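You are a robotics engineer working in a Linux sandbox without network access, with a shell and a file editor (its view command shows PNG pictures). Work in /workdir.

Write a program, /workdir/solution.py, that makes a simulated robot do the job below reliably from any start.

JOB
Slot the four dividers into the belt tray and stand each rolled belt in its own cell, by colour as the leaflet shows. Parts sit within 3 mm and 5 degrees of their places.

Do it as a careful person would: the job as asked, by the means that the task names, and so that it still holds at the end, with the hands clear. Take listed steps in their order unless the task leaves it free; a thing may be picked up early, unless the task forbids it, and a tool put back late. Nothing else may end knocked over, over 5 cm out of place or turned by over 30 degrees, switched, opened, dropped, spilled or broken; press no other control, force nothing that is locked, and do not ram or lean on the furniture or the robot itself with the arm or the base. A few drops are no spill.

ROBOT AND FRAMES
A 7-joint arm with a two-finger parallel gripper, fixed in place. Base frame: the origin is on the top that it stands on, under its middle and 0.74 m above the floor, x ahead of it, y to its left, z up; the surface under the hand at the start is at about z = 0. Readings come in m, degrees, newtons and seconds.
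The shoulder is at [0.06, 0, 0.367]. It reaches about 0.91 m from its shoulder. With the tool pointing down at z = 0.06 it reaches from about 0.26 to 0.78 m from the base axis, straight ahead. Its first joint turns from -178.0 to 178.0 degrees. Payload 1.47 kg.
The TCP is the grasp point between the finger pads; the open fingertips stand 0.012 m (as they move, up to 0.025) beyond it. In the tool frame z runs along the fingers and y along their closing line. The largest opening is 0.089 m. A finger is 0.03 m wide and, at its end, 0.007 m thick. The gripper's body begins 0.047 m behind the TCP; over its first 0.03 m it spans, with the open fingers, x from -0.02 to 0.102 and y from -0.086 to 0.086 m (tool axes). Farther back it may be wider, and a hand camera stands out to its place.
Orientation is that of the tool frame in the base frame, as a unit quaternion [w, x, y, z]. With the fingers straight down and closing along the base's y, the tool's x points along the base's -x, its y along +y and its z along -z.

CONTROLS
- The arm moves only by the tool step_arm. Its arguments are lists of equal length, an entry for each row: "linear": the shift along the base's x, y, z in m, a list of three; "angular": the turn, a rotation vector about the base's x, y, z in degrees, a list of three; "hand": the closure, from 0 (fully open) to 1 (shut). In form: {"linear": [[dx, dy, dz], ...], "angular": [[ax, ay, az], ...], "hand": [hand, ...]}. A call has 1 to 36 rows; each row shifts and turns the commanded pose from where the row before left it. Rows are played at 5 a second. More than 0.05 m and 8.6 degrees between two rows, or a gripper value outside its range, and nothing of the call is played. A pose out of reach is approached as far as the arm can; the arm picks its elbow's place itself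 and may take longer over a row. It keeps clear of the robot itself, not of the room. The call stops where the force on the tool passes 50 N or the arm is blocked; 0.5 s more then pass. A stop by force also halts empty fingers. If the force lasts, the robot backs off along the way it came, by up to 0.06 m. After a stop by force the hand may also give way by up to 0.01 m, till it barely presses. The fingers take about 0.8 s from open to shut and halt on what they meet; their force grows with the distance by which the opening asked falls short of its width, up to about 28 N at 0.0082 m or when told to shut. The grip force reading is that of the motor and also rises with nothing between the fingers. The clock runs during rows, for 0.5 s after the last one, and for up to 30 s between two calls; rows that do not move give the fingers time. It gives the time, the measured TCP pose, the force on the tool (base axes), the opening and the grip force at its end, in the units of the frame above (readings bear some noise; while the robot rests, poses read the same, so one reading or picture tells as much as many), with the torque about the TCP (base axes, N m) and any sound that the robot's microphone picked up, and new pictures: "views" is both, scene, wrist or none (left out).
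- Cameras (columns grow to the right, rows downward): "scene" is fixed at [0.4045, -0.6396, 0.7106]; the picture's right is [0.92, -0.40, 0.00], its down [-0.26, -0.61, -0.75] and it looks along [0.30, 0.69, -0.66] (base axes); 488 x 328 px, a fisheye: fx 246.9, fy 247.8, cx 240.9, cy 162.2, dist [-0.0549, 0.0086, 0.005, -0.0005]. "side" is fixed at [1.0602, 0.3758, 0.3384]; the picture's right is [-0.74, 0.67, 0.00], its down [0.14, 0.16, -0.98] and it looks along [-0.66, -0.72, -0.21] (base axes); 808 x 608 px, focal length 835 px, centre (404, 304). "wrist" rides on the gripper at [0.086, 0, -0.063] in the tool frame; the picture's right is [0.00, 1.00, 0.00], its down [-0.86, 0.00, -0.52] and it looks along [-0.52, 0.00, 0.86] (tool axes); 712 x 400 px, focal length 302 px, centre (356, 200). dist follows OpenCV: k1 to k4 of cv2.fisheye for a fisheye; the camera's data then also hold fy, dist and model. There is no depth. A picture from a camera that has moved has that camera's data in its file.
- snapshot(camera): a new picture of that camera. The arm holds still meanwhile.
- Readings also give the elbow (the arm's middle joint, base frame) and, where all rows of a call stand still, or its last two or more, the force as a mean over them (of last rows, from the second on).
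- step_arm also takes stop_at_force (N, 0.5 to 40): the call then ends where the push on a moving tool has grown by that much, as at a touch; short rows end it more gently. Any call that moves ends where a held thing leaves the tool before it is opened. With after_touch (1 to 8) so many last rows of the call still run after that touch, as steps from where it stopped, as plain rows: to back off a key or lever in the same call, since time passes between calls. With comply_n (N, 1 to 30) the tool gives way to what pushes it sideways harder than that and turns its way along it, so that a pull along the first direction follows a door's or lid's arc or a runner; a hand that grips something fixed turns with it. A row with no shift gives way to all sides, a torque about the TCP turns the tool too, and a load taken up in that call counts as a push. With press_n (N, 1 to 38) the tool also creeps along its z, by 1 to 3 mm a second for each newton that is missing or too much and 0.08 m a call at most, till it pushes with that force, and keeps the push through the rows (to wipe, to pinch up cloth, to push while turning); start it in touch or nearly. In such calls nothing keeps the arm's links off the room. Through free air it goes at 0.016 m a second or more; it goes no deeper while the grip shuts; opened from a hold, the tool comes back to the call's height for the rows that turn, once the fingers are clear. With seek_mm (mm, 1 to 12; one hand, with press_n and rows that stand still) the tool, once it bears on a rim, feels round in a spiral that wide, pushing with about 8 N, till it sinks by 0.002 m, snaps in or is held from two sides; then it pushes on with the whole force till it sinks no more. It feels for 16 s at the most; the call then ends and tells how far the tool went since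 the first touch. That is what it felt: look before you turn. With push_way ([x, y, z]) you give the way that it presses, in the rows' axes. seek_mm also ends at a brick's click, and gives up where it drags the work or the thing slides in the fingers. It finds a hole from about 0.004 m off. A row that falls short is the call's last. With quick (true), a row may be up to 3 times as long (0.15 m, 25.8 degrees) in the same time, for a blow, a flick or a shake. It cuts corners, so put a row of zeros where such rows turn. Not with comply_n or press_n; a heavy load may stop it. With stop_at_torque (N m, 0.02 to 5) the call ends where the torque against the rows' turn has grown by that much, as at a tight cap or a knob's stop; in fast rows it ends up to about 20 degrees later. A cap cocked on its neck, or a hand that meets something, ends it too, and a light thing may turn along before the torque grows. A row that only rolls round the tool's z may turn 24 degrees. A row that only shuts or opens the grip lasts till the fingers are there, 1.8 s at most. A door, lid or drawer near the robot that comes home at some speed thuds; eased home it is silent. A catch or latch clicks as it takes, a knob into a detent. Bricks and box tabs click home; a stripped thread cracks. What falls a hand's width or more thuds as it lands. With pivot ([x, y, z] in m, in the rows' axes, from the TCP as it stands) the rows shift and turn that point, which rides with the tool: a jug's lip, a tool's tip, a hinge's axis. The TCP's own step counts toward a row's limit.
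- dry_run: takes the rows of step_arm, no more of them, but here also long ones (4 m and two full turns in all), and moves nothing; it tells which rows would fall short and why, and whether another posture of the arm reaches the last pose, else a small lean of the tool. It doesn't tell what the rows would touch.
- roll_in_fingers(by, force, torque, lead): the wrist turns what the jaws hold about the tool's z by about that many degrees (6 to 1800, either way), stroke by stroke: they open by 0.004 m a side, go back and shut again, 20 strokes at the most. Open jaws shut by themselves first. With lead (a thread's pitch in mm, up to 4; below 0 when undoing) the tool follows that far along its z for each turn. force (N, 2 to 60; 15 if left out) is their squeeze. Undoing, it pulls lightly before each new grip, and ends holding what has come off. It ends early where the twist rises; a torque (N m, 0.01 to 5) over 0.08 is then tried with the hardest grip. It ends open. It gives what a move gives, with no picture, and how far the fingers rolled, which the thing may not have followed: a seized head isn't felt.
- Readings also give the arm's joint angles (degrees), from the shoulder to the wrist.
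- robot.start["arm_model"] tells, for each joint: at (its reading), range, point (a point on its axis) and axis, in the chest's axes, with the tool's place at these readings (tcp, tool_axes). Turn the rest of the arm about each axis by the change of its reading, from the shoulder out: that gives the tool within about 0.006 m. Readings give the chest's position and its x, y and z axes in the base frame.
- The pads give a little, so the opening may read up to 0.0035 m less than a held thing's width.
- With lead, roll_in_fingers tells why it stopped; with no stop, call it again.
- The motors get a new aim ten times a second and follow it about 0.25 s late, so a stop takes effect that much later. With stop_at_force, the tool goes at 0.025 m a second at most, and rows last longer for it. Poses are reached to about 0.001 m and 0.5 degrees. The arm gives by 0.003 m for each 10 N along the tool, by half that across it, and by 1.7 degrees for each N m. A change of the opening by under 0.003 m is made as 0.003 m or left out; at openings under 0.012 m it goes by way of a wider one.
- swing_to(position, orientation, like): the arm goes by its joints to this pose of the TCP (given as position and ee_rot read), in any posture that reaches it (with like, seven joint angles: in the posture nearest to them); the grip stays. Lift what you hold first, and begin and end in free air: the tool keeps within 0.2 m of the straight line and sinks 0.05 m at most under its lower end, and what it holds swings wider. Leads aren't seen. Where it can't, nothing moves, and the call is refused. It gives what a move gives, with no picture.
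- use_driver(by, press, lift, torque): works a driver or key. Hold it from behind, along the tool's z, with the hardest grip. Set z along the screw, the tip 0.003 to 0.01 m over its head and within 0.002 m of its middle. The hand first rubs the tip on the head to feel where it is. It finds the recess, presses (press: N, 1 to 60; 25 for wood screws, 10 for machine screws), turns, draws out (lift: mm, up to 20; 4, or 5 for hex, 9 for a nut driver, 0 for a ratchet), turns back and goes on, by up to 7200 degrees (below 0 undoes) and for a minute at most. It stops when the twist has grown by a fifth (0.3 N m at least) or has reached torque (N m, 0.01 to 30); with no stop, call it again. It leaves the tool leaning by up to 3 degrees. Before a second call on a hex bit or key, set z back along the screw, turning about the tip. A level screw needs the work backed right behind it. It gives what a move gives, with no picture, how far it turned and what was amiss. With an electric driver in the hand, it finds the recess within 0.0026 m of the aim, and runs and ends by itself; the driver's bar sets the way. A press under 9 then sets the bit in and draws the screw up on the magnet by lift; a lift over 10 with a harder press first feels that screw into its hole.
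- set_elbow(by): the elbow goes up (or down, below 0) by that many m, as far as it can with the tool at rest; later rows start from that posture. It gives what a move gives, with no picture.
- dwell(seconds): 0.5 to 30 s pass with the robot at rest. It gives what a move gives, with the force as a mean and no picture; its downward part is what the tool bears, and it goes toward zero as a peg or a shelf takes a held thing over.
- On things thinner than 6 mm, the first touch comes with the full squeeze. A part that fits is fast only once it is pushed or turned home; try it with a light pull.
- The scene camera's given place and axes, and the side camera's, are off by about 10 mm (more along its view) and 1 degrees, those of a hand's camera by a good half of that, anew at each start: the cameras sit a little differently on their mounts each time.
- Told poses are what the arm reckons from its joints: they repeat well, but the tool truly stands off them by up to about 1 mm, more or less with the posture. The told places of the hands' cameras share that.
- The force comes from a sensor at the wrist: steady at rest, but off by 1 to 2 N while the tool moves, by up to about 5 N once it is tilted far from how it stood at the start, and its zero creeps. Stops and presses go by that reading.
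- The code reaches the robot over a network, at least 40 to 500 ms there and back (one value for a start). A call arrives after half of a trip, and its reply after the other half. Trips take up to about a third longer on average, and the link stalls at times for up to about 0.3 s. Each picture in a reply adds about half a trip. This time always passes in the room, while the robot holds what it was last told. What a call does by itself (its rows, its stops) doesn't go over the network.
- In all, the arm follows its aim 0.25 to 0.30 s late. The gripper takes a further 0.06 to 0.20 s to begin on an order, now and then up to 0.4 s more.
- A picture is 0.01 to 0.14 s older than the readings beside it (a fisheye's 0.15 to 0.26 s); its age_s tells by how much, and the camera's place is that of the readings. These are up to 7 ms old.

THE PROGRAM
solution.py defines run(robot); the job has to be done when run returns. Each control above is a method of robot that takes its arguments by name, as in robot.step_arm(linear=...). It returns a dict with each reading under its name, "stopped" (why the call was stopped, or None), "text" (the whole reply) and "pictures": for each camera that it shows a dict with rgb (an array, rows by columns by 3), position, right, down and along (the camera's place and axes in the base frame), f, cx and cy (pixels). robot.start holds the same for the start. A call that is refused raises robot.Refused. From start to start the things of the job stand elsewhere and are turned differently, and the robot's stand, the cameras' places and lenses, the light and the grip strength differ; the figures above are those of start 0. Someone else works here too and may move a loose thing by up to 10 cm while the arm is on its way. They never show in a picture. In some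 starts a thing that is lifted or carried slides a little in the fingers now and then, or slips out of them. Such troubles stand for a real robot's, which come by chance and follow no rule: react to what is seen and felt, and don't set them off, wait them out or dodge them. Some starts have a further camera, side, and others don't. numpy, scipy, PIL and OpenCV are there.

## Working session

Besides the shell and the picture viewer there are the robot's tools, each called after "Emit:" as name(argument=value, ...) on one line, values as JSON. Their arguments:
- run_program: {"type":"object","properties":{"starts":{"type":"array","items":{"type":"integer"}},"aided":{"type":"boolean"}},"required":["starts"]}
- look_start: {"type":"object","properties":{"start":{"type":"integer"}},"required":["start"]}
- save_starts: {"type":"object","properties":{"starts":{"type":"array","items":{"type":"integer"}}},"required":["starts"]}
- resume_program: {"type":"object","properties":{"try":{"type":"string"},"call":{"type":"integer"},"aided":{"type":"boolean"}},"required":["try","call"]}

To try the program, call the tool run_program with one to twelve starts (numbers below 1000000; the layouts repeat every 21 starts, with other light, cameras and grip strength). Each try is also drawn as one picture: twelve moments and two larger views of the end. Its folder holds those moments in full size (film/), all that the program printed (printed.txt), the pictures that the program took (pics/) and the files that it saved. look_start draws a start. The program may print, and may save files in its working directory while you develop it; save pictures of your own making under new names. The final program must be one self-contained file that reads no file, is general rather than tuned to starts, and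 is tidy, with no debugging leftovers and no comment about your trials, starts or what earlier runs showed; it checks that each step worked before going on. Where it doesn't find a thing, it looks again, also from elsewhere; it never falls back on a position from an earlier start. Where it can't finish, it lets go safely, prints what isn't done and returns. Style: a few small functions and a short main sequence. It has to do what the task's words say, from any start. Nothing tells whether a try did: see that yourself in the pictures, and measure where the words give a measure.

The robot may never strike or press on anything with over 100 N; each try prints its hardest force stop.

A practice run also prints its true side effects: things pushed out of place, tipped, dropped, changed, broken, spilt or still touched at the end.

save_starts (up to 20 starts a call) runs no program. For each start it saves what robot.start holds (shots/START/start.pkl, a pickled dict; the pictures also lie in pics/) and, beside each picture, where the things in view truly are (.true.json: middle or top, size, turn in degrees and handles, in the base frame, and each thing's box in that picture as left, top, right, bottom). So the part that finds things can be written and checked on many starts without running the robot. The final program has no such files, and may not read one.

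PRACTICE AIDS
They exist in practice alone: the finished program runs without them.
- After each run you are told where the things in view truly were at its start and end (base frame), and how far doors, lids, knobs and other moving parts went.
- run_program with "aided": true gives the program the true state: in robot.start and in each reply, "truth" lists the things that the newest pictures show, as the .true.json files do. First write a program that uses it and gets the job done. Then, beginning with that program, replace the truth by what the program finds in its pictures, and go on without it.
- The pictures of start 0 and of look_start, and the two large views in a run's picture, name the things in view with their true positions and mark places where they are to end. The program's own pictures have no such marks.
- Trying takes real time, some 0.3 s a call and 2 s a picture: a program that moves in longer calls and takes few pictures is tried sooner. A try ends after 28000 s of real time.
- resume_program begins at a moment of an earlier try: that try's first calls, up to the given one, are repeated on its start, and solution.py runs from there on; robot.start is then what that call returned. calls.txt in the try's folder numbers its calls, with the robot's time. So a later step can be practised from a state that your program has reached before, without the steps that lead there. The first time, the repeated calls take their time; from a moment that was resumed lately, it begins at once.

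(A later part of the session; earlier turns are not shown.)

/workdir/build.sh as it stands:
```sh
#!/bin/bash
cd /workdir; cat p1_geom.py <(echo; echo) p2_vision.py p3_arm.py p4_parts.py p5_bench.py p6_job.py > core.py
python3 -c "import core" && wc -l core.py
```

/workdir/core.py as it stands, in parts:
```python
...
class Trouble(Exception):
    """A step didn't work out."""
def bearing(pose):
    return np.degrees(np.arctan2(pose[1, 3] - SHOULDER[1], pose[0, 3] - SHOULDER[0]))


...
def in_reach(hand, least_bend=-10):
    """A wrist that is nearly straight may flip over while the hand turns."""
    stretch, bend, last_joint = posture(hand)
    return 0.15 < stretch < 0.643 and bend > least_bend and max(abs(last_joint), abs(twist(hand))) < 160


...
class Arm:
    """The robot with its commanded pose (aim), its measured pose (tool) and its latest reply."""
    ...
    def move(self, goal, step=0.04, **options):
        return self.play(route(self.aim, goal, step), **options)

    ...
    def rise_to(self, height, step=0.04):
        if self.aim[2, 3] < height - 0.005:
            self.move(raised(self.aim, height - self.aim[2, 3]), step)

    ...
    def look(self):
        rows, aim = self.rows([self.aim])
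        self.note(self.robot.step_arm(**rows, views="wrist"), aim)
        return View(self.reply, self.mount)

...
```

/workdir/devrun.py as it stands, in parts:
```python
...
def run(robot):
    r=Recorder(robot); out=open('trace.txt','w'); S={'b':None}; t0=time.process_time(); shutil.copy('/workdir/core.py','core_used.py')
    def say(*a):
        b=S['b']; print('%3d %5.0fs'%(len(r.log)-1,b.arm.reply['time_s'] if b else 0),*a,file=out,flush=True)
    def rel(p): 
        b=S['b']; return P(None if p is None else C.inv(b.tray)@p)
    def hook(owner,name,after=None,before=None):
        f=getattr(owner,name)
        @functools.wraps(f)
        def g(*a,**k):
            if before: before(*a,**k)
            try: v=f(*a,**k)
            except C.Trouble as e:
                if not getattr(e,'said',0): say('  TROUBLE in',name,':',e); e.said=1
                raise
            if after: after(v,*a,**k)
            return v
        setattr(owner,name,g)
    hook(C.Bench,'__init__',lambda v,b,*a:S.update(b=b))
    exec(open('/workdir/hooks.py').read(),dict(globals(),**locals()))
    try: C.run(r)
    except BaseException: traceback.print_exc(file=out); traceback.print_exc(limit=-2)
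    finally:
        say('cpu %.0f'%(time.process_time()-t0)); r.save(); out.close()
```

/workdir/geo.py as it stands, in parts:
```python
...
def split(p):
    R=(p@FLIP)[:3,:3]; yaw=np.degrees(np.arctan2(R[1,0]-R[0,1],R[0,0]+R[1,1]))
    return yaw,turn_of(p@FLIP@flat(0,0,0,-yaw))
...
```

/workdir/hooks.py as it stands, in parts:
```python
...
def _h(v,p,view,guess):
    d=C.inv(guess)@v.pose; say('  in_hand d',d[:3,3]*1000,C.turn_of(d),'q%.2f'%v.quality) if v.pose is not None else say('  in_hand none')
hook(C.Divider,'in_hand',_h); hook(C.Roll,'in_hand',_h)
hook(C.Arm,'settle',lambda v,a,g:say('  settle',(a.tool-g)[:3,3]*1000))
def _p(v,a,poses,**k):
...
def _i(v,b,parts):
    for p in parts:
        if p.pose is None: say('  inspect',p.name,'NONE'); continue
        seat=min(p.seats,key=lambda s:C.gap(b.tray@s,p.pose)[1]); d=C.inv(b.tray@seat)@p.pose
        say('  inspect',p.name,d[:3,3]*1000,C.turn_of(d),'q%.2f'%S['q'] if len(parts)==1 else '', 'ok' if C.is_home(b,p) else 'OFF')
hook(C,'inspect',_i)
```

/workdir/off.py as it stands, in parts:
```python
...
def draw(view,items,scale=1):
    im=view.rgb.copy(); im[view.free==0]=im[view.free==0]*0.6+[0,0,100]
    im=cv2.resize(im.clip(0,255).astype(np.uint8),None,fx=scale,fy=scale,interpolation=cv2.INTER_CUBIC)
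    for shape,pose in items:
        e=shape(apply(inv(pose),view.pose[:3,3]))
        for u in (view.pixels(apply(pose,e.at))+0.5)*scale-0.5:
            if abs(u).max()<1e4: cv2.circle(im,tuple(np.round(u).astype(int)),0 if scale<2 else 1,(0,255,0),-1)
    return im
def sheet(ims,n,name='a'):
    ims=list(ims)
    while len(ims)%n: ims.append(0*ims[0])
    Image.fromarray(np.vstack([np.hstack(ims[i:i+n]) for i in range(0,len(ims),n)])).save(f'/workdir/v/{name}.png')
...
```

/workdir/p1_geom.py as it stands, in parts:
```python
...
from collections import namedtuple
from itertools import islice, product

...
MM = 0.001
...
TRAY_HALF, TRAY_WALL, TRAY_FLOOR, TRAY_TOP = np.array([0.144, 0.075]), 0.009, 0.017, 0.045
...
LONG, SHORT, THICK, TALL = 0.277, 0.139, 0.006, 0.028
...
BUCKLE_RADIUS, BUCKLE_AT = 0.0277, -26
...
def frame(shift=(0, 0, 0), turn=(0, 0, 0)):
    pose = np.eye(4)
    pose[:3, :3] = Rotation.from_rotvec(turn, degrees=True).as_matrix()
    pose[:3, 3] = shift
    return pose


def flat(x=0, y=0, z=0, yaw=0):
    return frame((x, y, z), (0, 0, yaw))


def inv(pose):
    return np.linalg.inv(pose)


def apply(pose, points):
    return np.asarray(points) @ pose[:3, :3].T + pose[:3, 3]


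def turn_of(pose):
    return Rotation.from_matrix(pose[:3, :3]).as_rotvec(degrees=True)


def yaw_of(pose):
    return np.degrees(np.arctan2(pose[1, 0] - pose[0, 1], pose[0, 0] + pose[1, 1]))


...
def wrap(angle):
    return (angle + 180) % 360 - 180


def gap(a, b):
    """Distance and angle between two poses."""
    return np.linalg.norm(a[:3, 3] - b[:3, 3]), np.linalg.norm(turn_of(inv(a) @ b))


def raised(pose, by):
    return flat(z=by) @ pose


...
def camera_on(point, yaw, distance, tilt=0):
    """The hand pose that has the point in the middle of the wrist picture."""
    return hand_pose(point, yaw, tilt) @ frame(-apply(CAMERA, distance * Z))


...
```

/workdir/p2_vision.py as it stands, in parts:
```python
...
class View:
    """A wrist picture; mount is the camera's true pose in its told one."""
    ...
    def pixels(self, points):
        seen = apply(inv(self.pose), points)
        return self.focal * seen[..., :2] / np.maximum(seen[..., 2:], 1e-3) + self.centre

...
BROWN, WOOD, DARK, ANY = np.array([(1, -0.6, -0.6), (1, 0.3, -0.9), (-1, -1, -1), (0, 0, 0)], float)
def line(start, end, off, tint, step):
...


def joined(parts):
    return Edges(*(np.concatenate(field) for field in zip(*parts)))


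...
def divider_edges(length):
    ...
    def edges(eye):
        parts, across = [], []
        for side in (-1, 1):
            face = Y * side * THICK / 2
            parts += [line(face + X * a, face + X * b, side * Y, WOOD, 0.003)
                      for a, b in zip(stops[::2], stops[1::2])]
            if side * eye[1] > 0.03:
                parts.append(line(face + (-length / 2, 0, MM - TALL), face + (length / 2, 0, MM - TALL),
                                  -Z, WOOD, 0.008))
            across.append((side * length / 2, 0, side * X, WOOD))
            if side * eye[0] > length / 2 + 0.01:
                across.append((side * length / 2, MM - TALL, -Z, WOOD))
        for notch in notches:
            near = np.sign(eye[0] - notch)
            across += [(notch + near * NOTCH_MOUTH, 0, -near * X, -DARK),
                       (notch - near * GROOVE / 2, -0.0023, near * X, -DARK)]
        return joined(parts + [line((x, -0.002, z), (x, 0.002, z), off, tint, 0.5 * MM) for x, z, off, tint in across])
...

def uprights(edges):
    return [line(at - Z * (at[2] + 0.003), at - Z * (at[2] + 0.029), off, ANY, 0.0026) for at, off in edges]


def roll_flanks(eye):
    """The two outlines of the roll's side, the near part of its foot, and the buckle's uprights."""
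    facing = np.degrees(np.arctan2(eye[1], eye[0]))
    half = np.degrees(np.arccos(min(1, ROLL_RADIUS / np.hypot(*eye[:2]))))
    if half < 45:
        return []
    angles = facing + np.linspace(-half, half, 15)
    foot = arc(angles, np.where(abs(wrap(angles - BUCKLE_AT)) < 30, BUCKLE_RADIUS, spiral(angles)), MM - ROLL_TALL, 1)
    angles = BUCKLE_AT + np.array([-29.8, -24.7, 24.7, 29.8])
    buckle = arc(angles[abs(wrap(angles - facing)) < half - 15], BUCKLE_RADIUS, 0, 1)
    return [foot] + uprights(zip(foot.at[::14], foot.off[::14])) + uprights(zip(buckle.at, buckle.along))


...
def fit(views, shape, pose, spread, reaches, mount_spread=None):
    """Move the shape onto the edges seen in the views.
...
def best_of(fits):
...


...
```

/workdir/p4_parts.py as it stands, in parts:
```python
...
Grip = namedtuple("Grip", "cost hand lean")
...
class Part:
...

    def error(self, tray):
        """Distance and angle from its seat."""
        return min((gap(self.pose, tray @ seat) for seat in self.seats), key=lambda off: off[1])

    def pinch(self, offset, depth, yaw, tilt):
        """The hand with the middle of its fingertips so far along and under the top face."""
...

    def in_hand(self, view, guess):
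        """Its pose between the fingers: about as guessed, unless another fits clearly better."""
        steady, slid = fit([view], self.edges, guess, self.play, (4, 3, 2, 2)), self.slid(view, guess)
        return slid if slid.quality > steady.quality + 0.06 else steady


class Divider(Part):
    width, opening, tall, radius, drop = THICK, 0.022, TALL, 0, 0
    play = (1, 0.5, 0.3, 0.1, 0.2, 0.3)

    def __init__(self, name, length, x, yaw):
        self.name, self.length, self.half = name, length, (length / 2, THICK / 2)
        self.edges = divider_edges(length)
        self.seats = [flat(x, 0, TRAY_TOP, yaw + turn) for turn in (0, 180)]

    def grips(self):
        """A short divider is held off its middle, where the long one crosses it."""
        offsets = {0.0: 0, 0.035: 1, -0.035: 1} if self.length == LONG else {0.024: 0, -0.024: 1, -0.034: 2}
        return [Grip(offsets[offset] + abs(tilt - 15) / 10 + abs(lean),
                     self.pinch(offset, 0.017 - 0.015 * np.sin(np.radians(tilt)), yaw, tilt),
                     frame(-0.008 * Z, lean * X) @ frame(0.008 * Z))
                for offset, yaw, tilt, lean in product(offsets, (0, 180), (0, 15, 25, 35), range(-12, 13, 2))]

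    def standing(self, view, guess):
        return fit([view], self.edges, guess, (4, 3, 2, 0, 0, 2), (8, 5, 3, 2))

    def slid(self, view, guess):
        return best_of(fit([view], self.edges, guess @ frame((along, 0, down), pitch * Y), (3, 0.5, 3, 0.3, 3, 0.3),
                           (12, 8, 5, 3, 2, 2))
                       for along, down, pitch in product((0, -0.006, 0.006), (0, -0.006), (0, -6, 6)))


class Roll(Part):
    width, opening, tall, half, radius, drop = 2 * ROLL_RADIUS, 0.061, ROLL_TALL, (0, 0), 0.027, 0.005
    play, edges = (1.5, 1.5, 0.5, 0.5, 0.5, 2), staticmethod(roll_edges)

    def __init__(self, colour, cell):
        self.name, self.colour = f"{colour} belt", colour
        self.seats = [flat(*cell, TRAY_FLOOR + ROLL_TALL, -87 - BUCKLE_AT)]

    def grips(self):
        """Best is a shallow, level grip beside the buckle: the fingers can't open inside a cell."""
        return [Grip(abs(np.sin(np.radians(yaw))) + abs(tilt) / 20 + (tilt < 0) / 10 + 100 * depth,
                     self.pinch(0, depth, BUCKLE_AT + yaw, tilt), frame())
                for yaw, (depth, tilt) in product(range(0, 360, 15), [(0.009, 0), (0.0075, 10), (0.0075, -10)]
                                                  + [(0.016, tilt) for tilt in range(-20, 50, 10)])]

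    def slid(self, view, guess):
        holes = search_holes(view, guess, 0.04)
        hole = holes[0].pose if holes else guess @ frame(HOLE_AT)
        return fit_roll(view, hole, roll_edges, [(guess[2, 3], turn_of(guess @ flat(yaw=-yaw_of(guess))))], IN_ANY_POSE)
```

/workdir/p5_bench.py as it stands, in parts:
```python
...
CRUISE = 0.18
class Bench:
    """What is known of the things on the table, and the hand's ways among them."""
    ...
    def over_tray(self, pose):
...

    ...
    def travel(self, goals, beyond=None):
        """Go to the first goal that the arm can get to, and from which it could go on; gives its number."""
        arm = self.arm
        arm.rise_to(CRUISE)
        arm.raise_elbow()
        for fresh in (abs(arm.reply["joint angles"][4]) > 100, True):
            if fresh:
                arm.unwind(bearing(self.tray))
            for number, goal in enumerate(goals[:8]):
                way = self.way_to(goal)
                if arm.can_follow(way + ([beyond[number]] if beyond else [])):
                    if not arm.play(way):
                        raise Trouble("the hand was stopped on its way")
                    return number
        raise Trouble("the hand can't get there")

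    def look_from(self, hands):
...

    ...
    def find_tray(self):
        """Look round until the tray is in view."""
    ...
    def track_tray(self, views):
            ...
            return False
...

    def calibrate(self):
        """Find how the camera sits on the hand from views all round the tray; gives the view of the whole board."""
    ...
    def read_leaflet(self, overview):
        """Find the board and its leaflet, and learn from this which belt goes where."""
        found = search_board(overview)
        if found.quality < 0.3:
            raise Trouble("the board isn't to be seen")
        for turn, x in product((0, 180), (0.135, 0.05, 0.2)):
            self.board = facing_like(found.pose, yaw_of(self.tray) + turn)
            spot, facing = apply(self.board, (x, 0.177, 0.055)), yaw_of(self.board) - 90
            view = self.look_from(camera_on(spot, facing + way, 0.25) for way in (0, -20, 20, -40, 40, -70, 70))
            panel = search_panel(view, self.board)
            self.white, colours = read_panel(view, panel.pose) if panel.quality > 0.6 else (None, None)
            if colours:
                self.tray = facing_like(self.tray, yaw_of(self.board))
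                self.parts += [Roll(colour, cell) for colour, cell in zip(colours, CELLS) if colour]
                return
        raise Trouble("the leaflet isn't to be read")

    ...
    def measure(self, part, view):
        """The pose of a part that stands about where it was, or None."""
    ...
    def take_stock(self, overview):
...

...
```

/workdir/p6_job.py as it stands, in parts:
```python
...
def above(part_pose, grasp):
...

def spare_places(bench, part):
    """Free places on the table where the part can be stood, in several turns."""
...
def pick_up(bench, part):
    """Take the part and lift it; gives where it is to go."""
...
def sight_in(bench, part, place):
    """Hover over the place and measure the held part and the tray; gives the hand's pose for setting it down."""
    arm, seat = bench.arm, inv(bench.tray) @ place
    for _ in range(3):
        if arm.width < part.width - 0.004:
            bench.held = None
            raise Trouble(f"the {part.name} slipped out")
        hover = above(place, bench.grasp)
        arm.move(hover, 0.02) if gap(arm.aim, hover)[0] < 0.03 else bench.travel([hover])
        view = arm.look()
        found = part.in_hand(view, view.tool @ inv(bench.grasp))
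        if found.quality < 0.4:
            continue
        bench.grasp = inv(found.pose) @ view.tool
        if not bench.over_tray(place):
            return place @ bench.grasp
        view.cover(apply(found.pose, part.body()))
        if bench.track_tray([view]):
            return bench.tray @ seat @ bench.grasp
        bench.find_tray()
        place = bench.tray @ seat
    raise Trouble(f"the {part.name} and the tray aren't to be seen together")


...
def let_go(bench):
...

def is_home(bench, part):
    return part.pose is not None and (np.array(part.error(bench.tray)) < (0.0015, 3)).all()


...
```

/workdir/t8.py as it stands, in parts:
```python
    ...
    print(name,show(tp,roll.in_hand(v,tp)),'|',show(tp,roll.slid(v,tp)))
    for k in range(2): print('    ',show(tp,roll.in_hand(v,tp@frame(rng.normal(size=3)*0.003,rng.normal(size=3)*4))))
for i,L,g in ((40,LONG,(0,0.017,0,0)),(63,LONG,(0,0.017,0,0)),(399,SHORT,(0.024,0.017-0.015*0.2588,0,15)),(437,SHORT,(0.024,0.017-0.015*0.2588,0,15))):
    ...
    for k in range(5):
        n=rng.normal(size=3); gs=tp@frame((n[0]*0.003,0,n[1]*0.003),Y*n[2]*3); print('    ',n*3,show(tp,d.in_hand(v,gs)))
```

View /workdir/v/a.png

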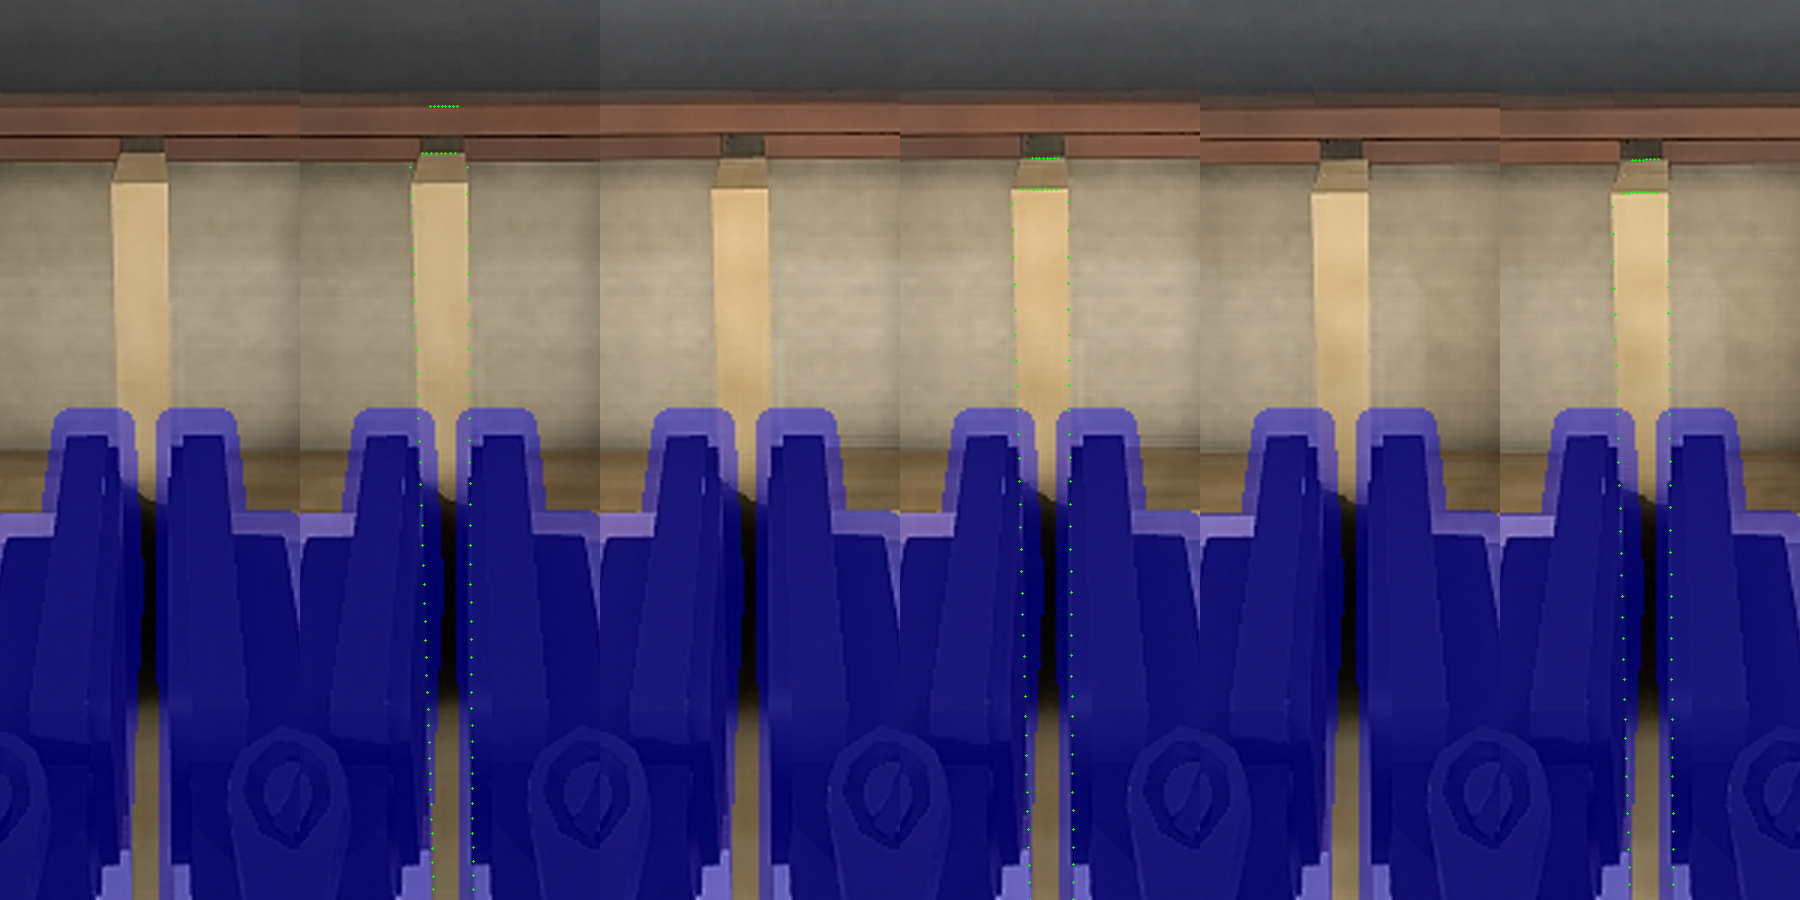

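```bash
cd /workdir && python3 - <<'E'
s=open('p2_vision.py').read()
s=s.replace('''                across.append((side * length / 2, MM - TALL, -Z, WOOD))
''','''                across.append((side * length / 2, MM - TALL, -Z, WOOD))
                parts += uprights((X * side * length / 2 + off * THICK / 2, off) for off in (-Y, Y))
''')
a=s.index('def uprights'); b=s.index('def roll_flanks')
s=s[:a]+s[b:]
s=s.replace('''def joined(parts):''','''def uprights(edges):
    """Lines down a part's side, each given by a point on it and the way off it."""
    return [line(at - Z * (at[2] + 0.003), at - Z * (at[2] + 0.026), off, ANY, 0.0023) for at, off in edges]


def joined(parts):''')
open('p2_vision.py','w').write(s)
s=open('p4_parts.py').read()
a=s.index('    def in_hand'); b=s.index('class Divider')
s=s[:a]+'''    def in_hand(self, view, grasp):
        """Its pose between the fingers: about as gripped, unless a slid pose fits clearly better."""
        steady = fit([view], self.edges, view.tool @ inv(grasp), self.give, (4, 3, 2, 2))
        slid = best_of(fit([view], self.edges, view.tool @ frame((x, 0, z), pitch * Y) @ inv(grasp), self.slide,
                           (12, 8, 5, 3, 2, 2)) for x, z, pitch in product((0, -0.006, 0.006), (0, 0.005), (0, -7, 7)))
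        return slid if slid.quality > steady.quality + 0.06 else steady


'''+s[b:]
a=s.index('\n    def slid(self, view, guess):\n        return best_of'); b=s.index('\n\nclass Roll')
s=s[:a]+s[b:]
a=s.index('\n    def slid(self, view, guess):\n        holes')
s=s[:a]
s=s.replace("    play = (1, 0.5, 0.3, 0.1, 0.2, 0.3)\n","    give, slide = (1, 0.5, 0.3, 0.1, 0.2, 0.3), (3, 0.5, 3, 0.3, 3, 0.3)\n")
s=s.replace("    play, edges = (1.5, 1.5, 0.5, 0.5, 0.5, 2), staticmethod(roll_edges)\n","    give, slide, edges = (1.5, 1.5, 0.5, 0.5, 0.5, 2), (3, 3, 3, 4, 4, 4), staticmethod(roll_edges)\n")
s=s.replace('''        return [Grip(abs(np.sin(np.radians(yaw))) + abs(tilt) / 20 + (tilt < 0) / 10 + 100 * depth,
                     self.pinch(0, depth, BUCKLE_AT + yaw, tilt), frame())
                for yaw, (depth, tilt) in product(range(0, 360, 15), [(0.009, 0), (0.0075, 10), (0.0075, -10)]
                                                  + [(0.016, tilt) for tilt in range(-20, 50, 10)])]
''','''        pinches = [(0.009, 0), (0.0075, 10), (0.0075, -10), (0.0052, 0)] + [(0.016, tilt) for tilt in range(-20, 50, 10)]
        return [Grip(abs(np.sin(np.radians(yaw))) + abs(wrap(yaw)) / 600 + abs(tilt) / 20 + (tilt < 0) / 10
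                     + 150 * abs(depth - 0.009) + 2 * (depth < 0.006),
                     self.pinch(0, depth, BUCKLE_AT + yaw, tilt), frame())
                for yaw, (depth, tilt) in product(range(0, 360, 15), pinches)]
''')
s=s.replace('''    def error(self, tray):
        """Distance and angle from its seat."""
        return min((gap(self.pose, tray @ seat) for seat in self.seats), key=lambda off: off[1])
''','''    def seat_like(self, pose, tray):
        """The seat that is turned most like that pose."""
        return min((tray @ seat for seat in self.seats), key=lambda seat: gap(pose, seat)[1])
''')
open('p4_parts.py','w').write(s)

s=open('p5_bench.py').read()
s=s.replace('''        for fresh in (abs(arm.reply["joint angles"][4]) > 100, True):''','''        for fresh in (abs(arm.reply["joint angles"][4]) > 100, True) if goals else ():''')
s=s.replace("for number, goal in enumerate(goals[:8]):","for number, goal in enumerate(goals[:6]):")
open('p5_bench.py','w').write(s)

s=open('p6_job.py').read()
s=s.replace("found = part.in_hand(view, view.tool @ inv(bench.grasp))","found = part.in_hand(view, bench.grasp)")
a=s.index('def is_home')
s=s[:a]+'''def lay_aside(bench):
    """Put down what is held: at a spare place if the hand gets there, else on what lies under it."""
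    arm = bench.arm
    with suppress(Trouble):
        bench.travel([hand for hand in (above(place, bench.grasp) for place in spare_places(bench, bench.held))
                      if in_reach(hand)])
    arm.move(raised(arm.aim, bench.held.tall - (arm.aim @ inv(bench.grasp))[2, 3]), 0.005, stop_at_force=4)
    let_go(bench)


def is_home(bench, part, within=(0.0016, 3)):
    return part.pose is not None and np.less(gap(part.pose, part.seat_like(part.pose, bench.tray)), within).all()


def inspect(bench, parts):
    """Measure the tray and these parts in it from two sides."""
    spot = apply(bench.tray, TRAY_TOP * Z)
    facing = yaw_of(bench.tray) + 45 + 90 * round(wrap(bearing(bench.tray) - yaw_of(bench.tray) - 90) / 90)
    views = [bench.look_from(camera_on(spot, facing + turn, far, tilt) for far in (0.22, 0.28) for tilt in (20, 0, 31))
             for turn in (0, 90)]
    if not bench.track_tray(views):
        bench.find_tray()
        raise Trouble("the tray has moved")
    for part in parts:
        if part.pose is not None:
            shape = roll_top_edges if isinstance(part, Roll) else part.edges
            found = fit(views, shape, part.pose, (2, 2, 2, 1, 1, 3), (6, 4, 3, 2, 2))
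            part.pose = found.pose if found.quality > 0.4 else None


def put_home(bench, part):
    """Take the part to its seat, or on its way there, and see where it has come to stand."""
    arm = bench.arm
    place = pick_up(bench, part) if bench.held is None else part.seat_like(arm.tool @ inv(bench.grasp), bench.tray)
    (slot_in if isinstance(part, Divider) and bench.over_tray(place) else set_down)(bench, part, place)
    let_go(bench)
    view = arm.look()
    if bench.over_tray(place):
        bench.track_tray([view])
    part.pose = bench.measure(part, view)
    if not is_home(bench, part, (0.003, 6)):
        raise Trouble(f"the {part.name} isn't in its place yet")


def persist(step, *arguments, tries=8):
    for remaining in reversed(range(tries)):
        try:
            return step(*arguments)
        except Trouble as trouble:
            if not remaining:
                raise
            print(f"Going on, as {trouble}.")


def fill(bench, parts):
    """Put these parts home, again if need be, until they are seen to sit right."""
    for _ in range(4):
        for part in parts:
            if not is_home(bench, part):
                persist(put_home, bench, part)
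        persist(inspect, bench, parts, tries=3)
        if all(is_home(bench, part) for part in parts):
            return
    raise Trouble("not all parts sit right")


def survey(bench):
    bench.find_tray()
    overview = bench.calibrate()
    bench.read_leaflet(overview)
    bench.take_stock(overview)


def run(robot):
    bench = Bench(Arm(robot))
    try:
        persist(survey, bench, tries=3)
        fill(bench, bench.parts[:1])
        fill(bench, bench.parts[:4])
        fill(bench, bench.parts)
    except Trouble as trouble:
        if bench.held:
            lay_aside(bench)
        left = [part.name for part in bench.parts if not is_home(bench, part)] + ["belts"] * (len(bench.parts) == 4)
        print(f"Stopped, as {trouble}. Not done: {', '.join(left)}.")
    bench.arm.rise_to(CRUISE)
'''
open('p6_job.py','w').write(s)
s=open('p1_geom.py').read()
s=s.replace("from itertools","from contextlib import suppress\nfrom itertools")
open('p1_geom.py','w').write(s)
s=open('p5_bench.py').read()
s=s.replace("self.parts += [Roll(colour","self.parts[4:] = [Roll(colour")
open('p5_bench.py','w').write(s)
s=open('hooks.py').read()
a=s.index('def _h('); b=s.index("hook(C.Arm,'settle'")
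s=s[:a]+'''def _h(v,p,view,grasp):
    d=grasp@C.inv(view.tool)@v.pose; say('  in_hand d',d[:3,3]*1000,C.turn_of(d),'q%.2f'%v.quality)
hook(C.Part,'in_hand',_h)
'''+s[b:]
s=s.replace("'q%.2f'%S['q'] if len(parts)==1 else '', ","")
open('hooks.py','w').write(s)
E
./build.sh; sed -i 's/roll.in_hand(v,tp)),.|.,show(tp,roll.slid(v,tp)))/roll.in_hand(v,inv(tp)@v.tool)))/; s/roll.in_hand(v,tp@frame(rng.normal(size=3)\*0.003,rng.normal(size=3)\*4))/roll.in_hand(v,inv(tp)@v.tool@frame((rng.normal()*.003,0,-abs(rng.normal())*.003),Y*rng.normal()*5))/; s/d.in_hand(v,tp)),.|.,show(tp,d.slid(v,tp)))/d.in_hand(v,inv(tp)@v.tool)))/; s/d.in_hand(v,gs)/d.in_hand(v,inv(gs)@v.tool)/' t8.py; time python3 t8.py | grep -v "^     \[.*\[.*\[.*q0.9[34]"
```

```text
1118 core.py
purple [ 0.04  0.81 -0.11] [0.   0.11 0.39] q0.83
     [-0.17  0.97 -0.37] [-0.03  0.22  0.44] q0.84
     [-0.18  0.97 -0.39] [-0.03  0.23  0.45] q0.84
brown [-0.3   0.44  0.29] [-0.02 -0.06  0.05] q0.79
     [-0.11  0.32  0.51] [-0.06 -0.17 -0.02] q0.80
     [-0.05  0.28  0.59] [-0.15 -0.39 -0.08] q0.80
red [0.   0.88 0.33] [-0.12  0.05  0.56] q0.78
     [0.22 0.76 0.56] [-0.22  0.07  0.62] q0.79
     [0.26 0.74 0.6 ] [-0.24  0.03  0.61] q0.78
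40 [-0.67 -0.    0.03] [-0.   -0.02  0.01] q0.93
     [ 2.71  0.28 -2.23] [-0.87  0.01 -0.1 ] [0.   0.58 0.04] q0.91
63 [-0.9   0.04  0.05] [ 0.   -0.02 -0.  ] q0.85
     [1.62 0.64 1.07] [-0.5  -0.01  0.73] [-0.   -0.84 -0.02] q0.86
     [-1.96 -0.39  2.35] [-0.57 -0.    0.59] [-0.   -0.73 -0.02] q0.87
     [ 4.48 -3.78  4.54] [-0.77  0.02  0.16] [ 0.   -0.44 -0.01] q0.88
     [4.04 2.34 0.79] [-0.59  0.    0.55] [-0.   -0.71 -0.02] q0.88
     [-0.94  4.37  5.88] [-0.69  0.01  0.34] [ 0.   -0.55 -0.01] q0.88
399 [ 0.79 -0.02 -0.01] [0.01 0.03 0.03] q0.91
     [5.4  3.95 1.07] [ 4.44 -0.11  3.97] [-0.    1.07 -0.02] q0.89
     [-3.62 -0.01  1.97] [ 0.77 -0.01 -0.17] [0.06 0.29 0.03] q0.92
     [-3.87  1.19  1.29] [ 1.13 -0.06  2.23] [0.06 0.45 0.02] q0.92
     [ 2.09 -3.55 -1.99] [ 0.71  0.01 -0.7 ] [0.06 0.36 0.04] q0.92
     [-1.31 -3.51  5.22] [ 0.46  0.07 -2.41] [0.04 0.24 0.04] q0.90
437 [ 0.16 -0.04 -0.01] [0.   0.03 0.01] q0.83
     [-1.49  0.99 -0.78] [ 0.24 -0.05  0.65] [0.04 0.39 0.01] q0.85
     [4.75 3.96 1.9 ] [ 3.8  -0.1   3.99] [-0.    1.9  -0.02] q0.82
     [-6.61  0.16  2.05] [ 0.35 -0.06  1.38] [0.04 0.54 0.01] q0.85
     [ 3.01 -1.85  5.47] [-0.22  0.05 -2.39] [0.03 0.36 0.02] q0.81
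     [-3.96 -1.98  2.81] [-0.09  0.02 -1.5 ] [0.03 0.33 0.01] q0.83
real	0m7.668s
user	0m7.757s
sys	0m0.084s
```

Emit:
run_program(starts=[2,3,4,5], aided=true)

```text
start 2: the program ran to its end; ended at 866 s after 506 calls; force stops 0; side effects: none; picture: runs/011_start2/film.png
truly, at the start (base frame, m): long divider middle [0.42, -0.395, 0.025], turned 180.0 degrees; short divider middle [0.61, -0.345, 0.025], turned -90.0 degrees; short divider middle [0.66, -0.345, 0.025], turned -90.0 degrees; short divider middle [0.71, -0.345, 0.025], turned -90.0 degrees; purple belt roll middle [0.215, -0.288, 0.029], turned 120.0 degrees; brown belt roll middle [0.721, -0.132, 0.025], turned -77.0 degrees; red belt roll middle [0.22, -0.378, 0.029], turned 114.0 degrees; yellow belt roll middle [0.181, -0.198, 0.029], turned 97.0 degrees; blue belt roll middle [0.619, -0.203, 0.029], turned 132.0 degrees; green belt roll middle [0.103, -0.248, 0.029], turned 97.0 degrees; white belt roll middle [0.147, -0.367, 0.029], turned -103.0 degrees; belt tray middle [0.42, -0.255, 0.028], turned 180.0 degrees; belt board middle [0.42, -0.29, 0.01], turned 180.0 degrees
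truly, at the end (base frame, m): long divider middle [0.419, -0.255, 0.031], turned -180.0 degrees; short divider middle [0.35, -0.255, 0.031], turned 90.0 degrees; short divider middle [0.488, -0.255, 0.031], turned 90.0 degrees; short divider middle [0.419, -0.255, 0.031], turned -90.0 degrees; purple belt roll middle [0.522, -0.287, 0.035], turned 119.0 degrees; brown belt roll middle [0.453, -0.287, 0.035], turned 120.0 degrees; red belt roll middle [0.384, -0.286, 0.035], turned 119.0 degrees; yellow belt roll middle [0.315, -0.288, 0.035], turned 119.0 degrees; blue belt roll middle [0.522, -0.218, 0.035], turned 119.0 degrees; green belt roll middle [0.454, -0.217, 0.035], turned 119.0 degrees; white belt roll middle [0.384, -0.218, 0.035], turned 120.0 degrees; belt tray middle [0.419, -0.255, 0.028], turned -180.0 degrees; belt board middle [0.42, -0.29, 0.01], turned 180.0 degrees; leaflet middle [0.471, -0.536, 0.133], turned -180.0 degrees
Going on, as the long divider isn't in its place yet.
Going on, as the left short divider isn't in its place yet.
Going on, as the purple belt has moved.
Going on, as the brown belt has moved.
Going on, as the white belt has moved.
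Going on, as the green belt has moved.
Going on, as the green belt has moved.
Going on, as the green belt has moved.
Going on, as the green belt has moved.
Going on, as the green belt has moved.
Going on, as the green belt has moved.

start 3: the program ran to its end; ended at 531 s after 340 calls; force stops 0; side effects: none; picture: runs/011_start3/film.png
truly, at the start (base frame, m): long divider middle [0.576, 0.018, 0.025], turned -135.0 degrees; short divider middle [0.675, 0.188, 0.025], turned -45.0 degrees; short divider middle [0.711, 0.223, 0.025], turned -45.0 degrees; short divider middle [0.746, 0.258, 0.025], turned -45.0 degrees; purple belt roll middle [0.356, -0.052, 0.029], turned 165.0 degrees; brown belt roll middle [0.601, 0.409, 0.026], turned -124.0 degrees; red belt roll middle [0.423, -0.112, 0.029], turned 159.0 degrees; yellow belt roll middle [0.268, -0.012, 0.029], turned 142.0 degrees; blue belt roll middle [0.581, 0.295, 0.029], turned 177.0 degrees; green belt roll middle [0.295, -0.112, 0.029], turned -175.0 degrees; white belt roll middle [0.366, -0.208, 0.029], turned -92.0 degrees; leaflet middle [0.675, -0.081, 0.133], turned -135.0 degrees
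truly, at the end (base frame, m): long divider middle [0.477, 0.116, 0.031], turned -135.0 degrees; short divider middle [0.477, 0.116, 0.031], turned 135.0 degrees; short divider middle [0.428, 0.067, 0.031], turned 135.0 degrees; short divider middle [0.525, 0.165, 0.031], turned -45.0 degrees; purple belt roll middle [0.573, 0.165, 0.035], turned 165.0 degrees; brown belt roll middle [0.525, 0.116, 0.035], turned 166.0 degrees; red belt roll middle [0.476, 0.068, 0.035], turned 165.0 degrees; yellow belt roll middle [0.427, 0.019, 0.035], turned 166.0 degrees; blue belt roll middle [0.524, 0.214, 0.035], turned 165.0 degrees; green belt roll middle [0.475, 0.166, 0.035], turned 163.0 degrees; white belt roll middle [0.427, 0.117, 0.035], turned 165.0 degrees; belt tray middle [0.477, 0.116, 0.028], turned -135.0 degrees; belt board middle [0.502, 0.092, 0.01], turned -135.0 degrees; leaflet middle [0.675, -0.081, 0.133], turned -135.0 degrees

start 4: the program ran to its end; ended at 81 s after 54 calls; force stops 0; side effects: none; picture: runs/011_start4/film.png
truly, at the start (base frame, m): long divider middle [0.395, 0.42, 0.025], turned -90.0 degrees; short divider middle [0.345, 0.61, 0.025], turned 0.0 degrees; short divider middle [0.345, 0.66, 0.025], turned 0.0 degrees; short divider middle [0.345, 0.71, 0.025], turned 0.0 degrees; purple belt roll middle [0.306, 0.216, 0.029], turned 132.0 degrees; brown belt roll middle [0.2, 0.729, 0.029], turned -179.0 degrees; red belt roll middle [0.39, 0.237, 0.029], turned 97.0 degrees; yellow belt roll middle [0.198, 0.181, 0.029], turned -173.0 degrees; blue belt roll middle [0.136, 0.616, 0.026], turned 28.0 degrees; green belt roll middle [0.288, 0.129, 0.029], turned -130.0 degrees; white belt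 roll middle [0.378, 0.135, 0.029], turned -168.0 degrees; belt tray middle [0.255, 0.42, 0.028], turned -90.0 degrees; belt board middle [0.29, 0.42, 0.01], turned -90.0 degrees; leaflet middle [0.543, 0.416, 0.133], turned -92.0 degrees
truly, at the end (base frame, m): long divider middle [0.395, 0.42, 0.025], turned -90.0 degrees; short divider middle [0.345, 0.61, 0.025], turned 0.0 degrees; short divider middle [0.345, 0.66, 0.025], turned 0.0 degrees; short divider middle [0.345, 0.71, 0.025], turned 0.0 degrees; purple belt roll middle [0.306, 0.216, 0.029], turned 132.0 degrees; brown belt roll middle [0.2, 0.729, 0.029], turned -179.0 degrees; red belt roll middle [0.39, 0.237, 0.029], turned 97.0 degrees; yellow belt roll middle [0.198, 0.181, 0.029], turned -173.0 degrees; blue belt roll middle [0.136, 0.616, 0.026], turned 28.0 degrees; green belt roll middle [0.288, 0.129, 0.029], turned -130.0 degrees; white belt roll middle [0.378, 0.135, 0.029], turned -168.0 degrees; belt tray middle [0.255, 0.42, 0.028], turned -90.0 degrees; belt board middle [0.29, 0.42, 0.01], turned -90.0 degrees; leaflet middle [0.543, 0.416, 0.133], turned -92.0 degrees
Going on, as the views of the tray don't agree.
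Going on, as the views of the tray don't agree.
Stopped, as the views of the tray don't agree. Not done: long divider, left short divider, middle short divider, right short divider, belts.

start 5: the program ran to its end; ended at 466 s after 286 calls; force stops 0; side effects: none; picture: runs/011_start5/film.png
truly, at the start (base frame, m): long divider middle [0.395, 0.42, 0.025], turned -90.0 degrees; short divider middle [0.345, 0.61, 0.025], turned 0.0 degrees; short divider middle [0.345, 0.66, 0.025], turned 0.0 degrees; short divider middle [0.345, 0.71, 0.025], turned 0.0 degrees; purple belt roll middle [0.282, 0.2, 0.029], turned 32.0 degrees; brown belt roll middle [0.195, 0.713, 0.029], turned -22.0 degrees; red belt roll middle [0.396, 0.211, 0.029], turned 93.0 degrees; yellow belt roll middle [0.198, 0.181, 0.029], turned -173.0 degrees; blue belt roll middle [0.154, 0.628, 0.029], turned 98.0 degrees; green belt roll middle [0.275, 0.114, 0.029], turned 52.0 degrees; white belt roll middle [0.368, 0.11, 0.029], turned -104.0 degrees; leaflet middle [0.539, 0.414, 0.133], turned -89.0 degrees; belt board middle [0.29, 0.42, 0.01], turned -90.0 degrees; belt tray middle [0.255, 0.42, 0.028], turned -90.0 degrees
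truly, at the end (base frame, m): long divider middle [0.255, 0.419, 0.031], turned -90.0 degrees; short divider middle [0.254, 0.489, 0.031], turned 0.0 degrees; short divider middle [0.255, 0.351, 0.031], turned 0.0 degrees; short divider middle [0.255, 0.419, 0.031], turned 0.0 degrees; purple belt roll middle [0.288, 0.523, 0.035], turned -152.0 degrees; brown belt roll middle [0.286, 0.454, 0.035], turned -150.0 degrees; red belt roll middle [0.396, 0.211, 0.029], turned 92.0 degrees; yellow belt roll middle [0.198, 0.181, 0.029], turned -173.0 degrees; blue belt roll middle [0.154, 0.628, 0.029], turned 98.0 degrees; green belt roll middle [0.275, 0.114, 0.029], turned 52.0 degrees; white belt roll middle [0.368, 0.11, 0.029], turned -104.0 degrees; belt tray middle [0.255, 0.419, 0.028], turned -90.0 degrees; belt board middle [0.29, 0.42, 0.01], turned -90.0 degrees; leaflet middle [0.539, 0.414, 0.133], turned -89.0 degrees
Going on, as the brown belt isn't in its place yet.
Going on, as the brown belt has moved.
Going on, as the brown belt has moved.
Going on, as the brown belt has moved.
Going on, as the brown belt has moved.
Going on, as the brown belt has moved.
Going on, as the brown belt has moved.
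Stopped, as the brown belt has moved. Not done: brown belt, red belt, yellow belt, white belt, green belt, blue belt.
```

```bash
cd /workdir; cut -c1-140 runs/011_start4/trace.txt | head -12; echo; grep -A32 "PART brown" runs/011_start5/trace.txt | cut -c1-150 | head -34; echo;  grep -n "TROUBLE\|inspect\|measure" runs/011_start2/trace.txt | cut -c1-120 | awk '/TROUBLE/{print p2; print p1} {p2=p1; p1=$0} /OFF|NONE/{print}' | head -40
```

```text
  1     3s   unwind [50.6, -23.5, 1.7, 137.0, 1.4, 41.3, -1.1]
  2     4s find_tray [257.7 434.1 0.0 y-90.2 t0.0]
 17    26s   TROUBLE in calibrate : the views of the tray don't agree
 19    30s   unwind [63.8, -23.6, 1.4, 137.1, 1.2, 41.4, -0.8]
 20    31s find_tray [254.3 433.8 0.0 y-90.4 t0.0]
 35    53s   TROUBLE in calibrate : the views of the tray don't agree
 37    57s   unwind [63.7, -23.4, 1.6, 136.8, 1.2, 41.6, -0.8]
 38    58s find_tray [254.5 433.8 0.0 y-90.4 t0.0]
 53    80s   TROUBLE in calibrate : the views of the tray don't agree
 54    81s cpu 4

195   323s == PART brown belt
201   332s   measure brown belt [-295.2 -60.9 46.2 y69.0 t0.0] q0.80
201   332s   plans 8 (0.8 [3.6 -1.8 15.2 y-26.0 t10.0] l0 seat) (1.0 [3.6 -1.8 15.2 y154.0 t10.0] l0 seat)
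208   347s   measure brown belt [-295.1 -61.3 46.2 y68.5 t0.0] q0.51
210   352s     play True 6 dz -0.5 [-0.4, 0.4, -0.1] [-0.06, -0.05, 0.01] 
212   356s   picked w 0.0464 [0.1, 0.3, -1.3] [87.6, 67.1, -22.4, 52.5, 33.3, 60.2, 111.0]
216   366s   in_hand d [ 0.26  1.02 -0.11] [-0.18 -0.41  0.51] q0.75
216   366s   tray True [254.6 419.6 -0.1 y-90.3 t0.0] q0.74
218   369s     play True 4 dz 0.1 [-0.1, 0.6, -0.9] [-0.08, -0.02, -0.01] 
219   371s     play True 4 dz 0.1 [-0.2, 0.5, -0.9] [-0.06, -0.04, -0.01] 
222   374s   tray True [254.9 419.5 0.1 y-90.2 t0.0] q0.74
222   374s   measure brown belt [-34.4 34.1 51.9 y-53.3 t0.0] q0.67
222   374s   TROUBLE in put_home : the brown belt isn't in its place yet
222   374s == PART brown belt
227   381s   measure brown belt [-34.5 34.6 56.1 y-56.7 t11.7] q0.84
227   381s   plans 8 (0.8 [3.6 -1.8 15.2 y-26.0 t10.0] l0 seat) (1.0 [3.6 -1.8 15.2 y154.0 t10.0] l0 seat)
231   388s   measure brown belt [-34.2 34.7 49.6 y-59.7 t5.6] q0.72
231   388s   TROUBLE in pick_up : the brown belt has moved
231   388s == PART brown belt
236   394s   measure brown belt [-34.3 34.6 56.2 y-56.9 t10.9] q0.85
236   394s   plans 8 (0.8 [3.6 -1.8 15.2 y-26.0 t10.0] l0 seat) (1.0 [3.6 -1.8 15.2 y154.0 t10.0] l0 seat)
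240   400s   measure brown belt [-34.4 34.2 51.9 y-55.1 t0.0] q0.75
240   400s   TROUBLE in pick_up : the brown belt has moved
240   400s == PART brown belt
245   406s   measure brown belt [-34.3 34.6 56.6 y-56.5 t11.8] q0.85
245   406s   plans 8 (0.8 [3.6 -1.8 15.2 y-26.0 t10.0] l0 seat) (1.0 [3.6 -1.8 15.2 y154.0 t10.0] l0 seat)
249   412s   measure brown belt [-34.4 34.2 51.9 y-57.9 t0.0] q0.74
249   412s   TROUBLE in pick_up : the brown belt has moved
249   412s == PART brown belt
254   418s   measure brown belt [-34.7 34.7 55.8 y-60.0 t9.9] q0.84
254   418s   plans 8 (0.8 [3.6 -1.8 15.2 y-26.0 t10.0] l0 seat) (1.0 [3.6 -1.8 15.2 y154.0 t10.0] l0 seat)
258   425s   measure brown belt [-34.4 34.3 51.9 y-58.7 t0.0] q0.73
258   425s   TROUBLE in pick_up : the brown belt has moved
258   425s == PART brown belt

9: 28    62s   measure long divider [-1.8 139.8 43.7 y-179.9 t0.0] q0.82
18: 42    85s   measure long divider [-0.5 -0.3 49.7 y179.9 t0.1] q0.86
39: 87   156s   measure left short divider [-241.4 90.1 40.3 y-90.0 t0.0] q0.87
48:106   186s   measure left short divider [-68.7 0.2 48.4 y-90.1 t0.4] q0.94
111:234   389s   measure purple belt [203.4 35.4 48.6 y-60.4 t7.1] q0.85
113:238   397s   measure purple belt [203.4 34.7 45.9 y-55.1 t0.0] q0.58
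128:266   445s   measure brown belt [-303.2 -129.6 37.8 y101.2 t14.6] q0.76
130:273   459s   measure brown belt None q0.76
173:370   627s   measure white belt [270.0 109.2 48.9 y77.5 t7.2] q0.89
175:374   640s   measure white belt [271.5 109.7 46.1 y72.9 t0.0] q0.59
190:402   688s   measure green belt [315.6 -5.5 46.1 y-82.4 t0.0] q0.79
192:406   696s   measure green belt [316.5 -5.9 46.1 y-70.7 t0.0] q0.50
195:411   704s   measure green belt [315.6 -5.1 46.1 y-82.5 t0.0] q0.79
197:415   711s   measure green belt [316.4 -6.2 46.1 y-71.6 t0.0] q0.53
200:420   720s   measure green belt [315.7 -5.5 46.1 y-82.5 t0.0] q0.79
202:424   726s   measure green belt [316.6 -6.2 46.1 y-71.7 t0.0] q0.50
205:429   735s   measure green belt [315.6 -5.3 46.1 y-82.6 t0.0] q0.81
207:433   742s   measure green belt [316.6 -6.2 46.1 y-52.7 t0.0] q0.50
210:438   750s   measure green belt [315.6 -5.4 46.1 y-82.6 t0.0] q0.80
212:442   757s   measure green belt [316.6 -5.9 46.1 y-71.5 t0.0] q0.51
215:447   766s   measure green belt [315.6 -5.2 46.1 y-82.5 t0.0] q0.80
217:451   772s   measure green belt [316.6 -6.0 46.1 y-71.7 t0.0] q0.54
```

```bash
cd /workdir && cat >> off.py <<'E'
import re,glob,os
def load(run):
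    log=pickle.load(open(f'/workdir/runs/{run}/log.pkl','rb'))
    m=[l for l in open(f'/workdir/runs/{run}/trace.txt') if ' calibrate [' in l]
    M=frame()
    if m:
        a,b=[np.array(x.split(),float) for x in re.findall(r'\[([^\]]*)\]',m[-1])[1:3]]; M=frame(a*MM,b)
    return log,M
def thing(r,name): return [t for t in r['truth'] if name in t['name']]
def roll_pose(t): return flat(*t['centre'][:2],round(t['centre'][2]+0.0172,3),t['yaw'])@flat(-0.002,0.0008)
def crop(v,items,point,half=70,scale=3):
    im=draw(v,items,scale); u=(v.pixels(point)*scale).astype(int); h=half*scale
    im=cv2.copyMakeBorder(im,h,h,h,h,0); u=u.clip(0,np.array([712,400])*scale)
    return im[u[1]:u[1]+2*h,u[0]:u[0]+2*h]
E
cat > t10.py <<'E'
from off import *
ims=[];ims2=[]
for run,items in (('011_start2',((402,'green'),(406,'green'),(234,'purple'))),('011_start5',((227,'brown'),(231,'brown')))):
    log,M=load(run)
    for i,c in items:
        r=log[i][2]; v=View(r,M); t=thing(r,c)[0]; p=roll_pose(t)
        f=fit([v],roll_edges,p,(1,1,0,0,0,.5),(4,3,2,2)); print(i,t['yaw'],t['tilt'],(inv(p)@f.pose)[:3,3]*1000,f.quality)
        ims.append(crop(v,[],p[:3,3],65)); ims2.append(crop(v,[(roll_edges,f.pose)],p[:3,3],65))
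sheet(ims+ims2,5)
E
python3 t10.py
```

```text
402 97.0 0 [ 0.02 -0.37  0.  ] 0.7858054231048586
406 97.0 0 [0.43 0.48 0.  ] 0.6758620592819263
234 120.0 0 [ 0.04 -0.23  0.  ] 0.7769473386510158
227 -150.0 0 [-0.88  0.69  0.  ] 0.7465482390366913
231 -150.0 0 [-0.45  1.02  0.  ] 0.6508815375738094
```

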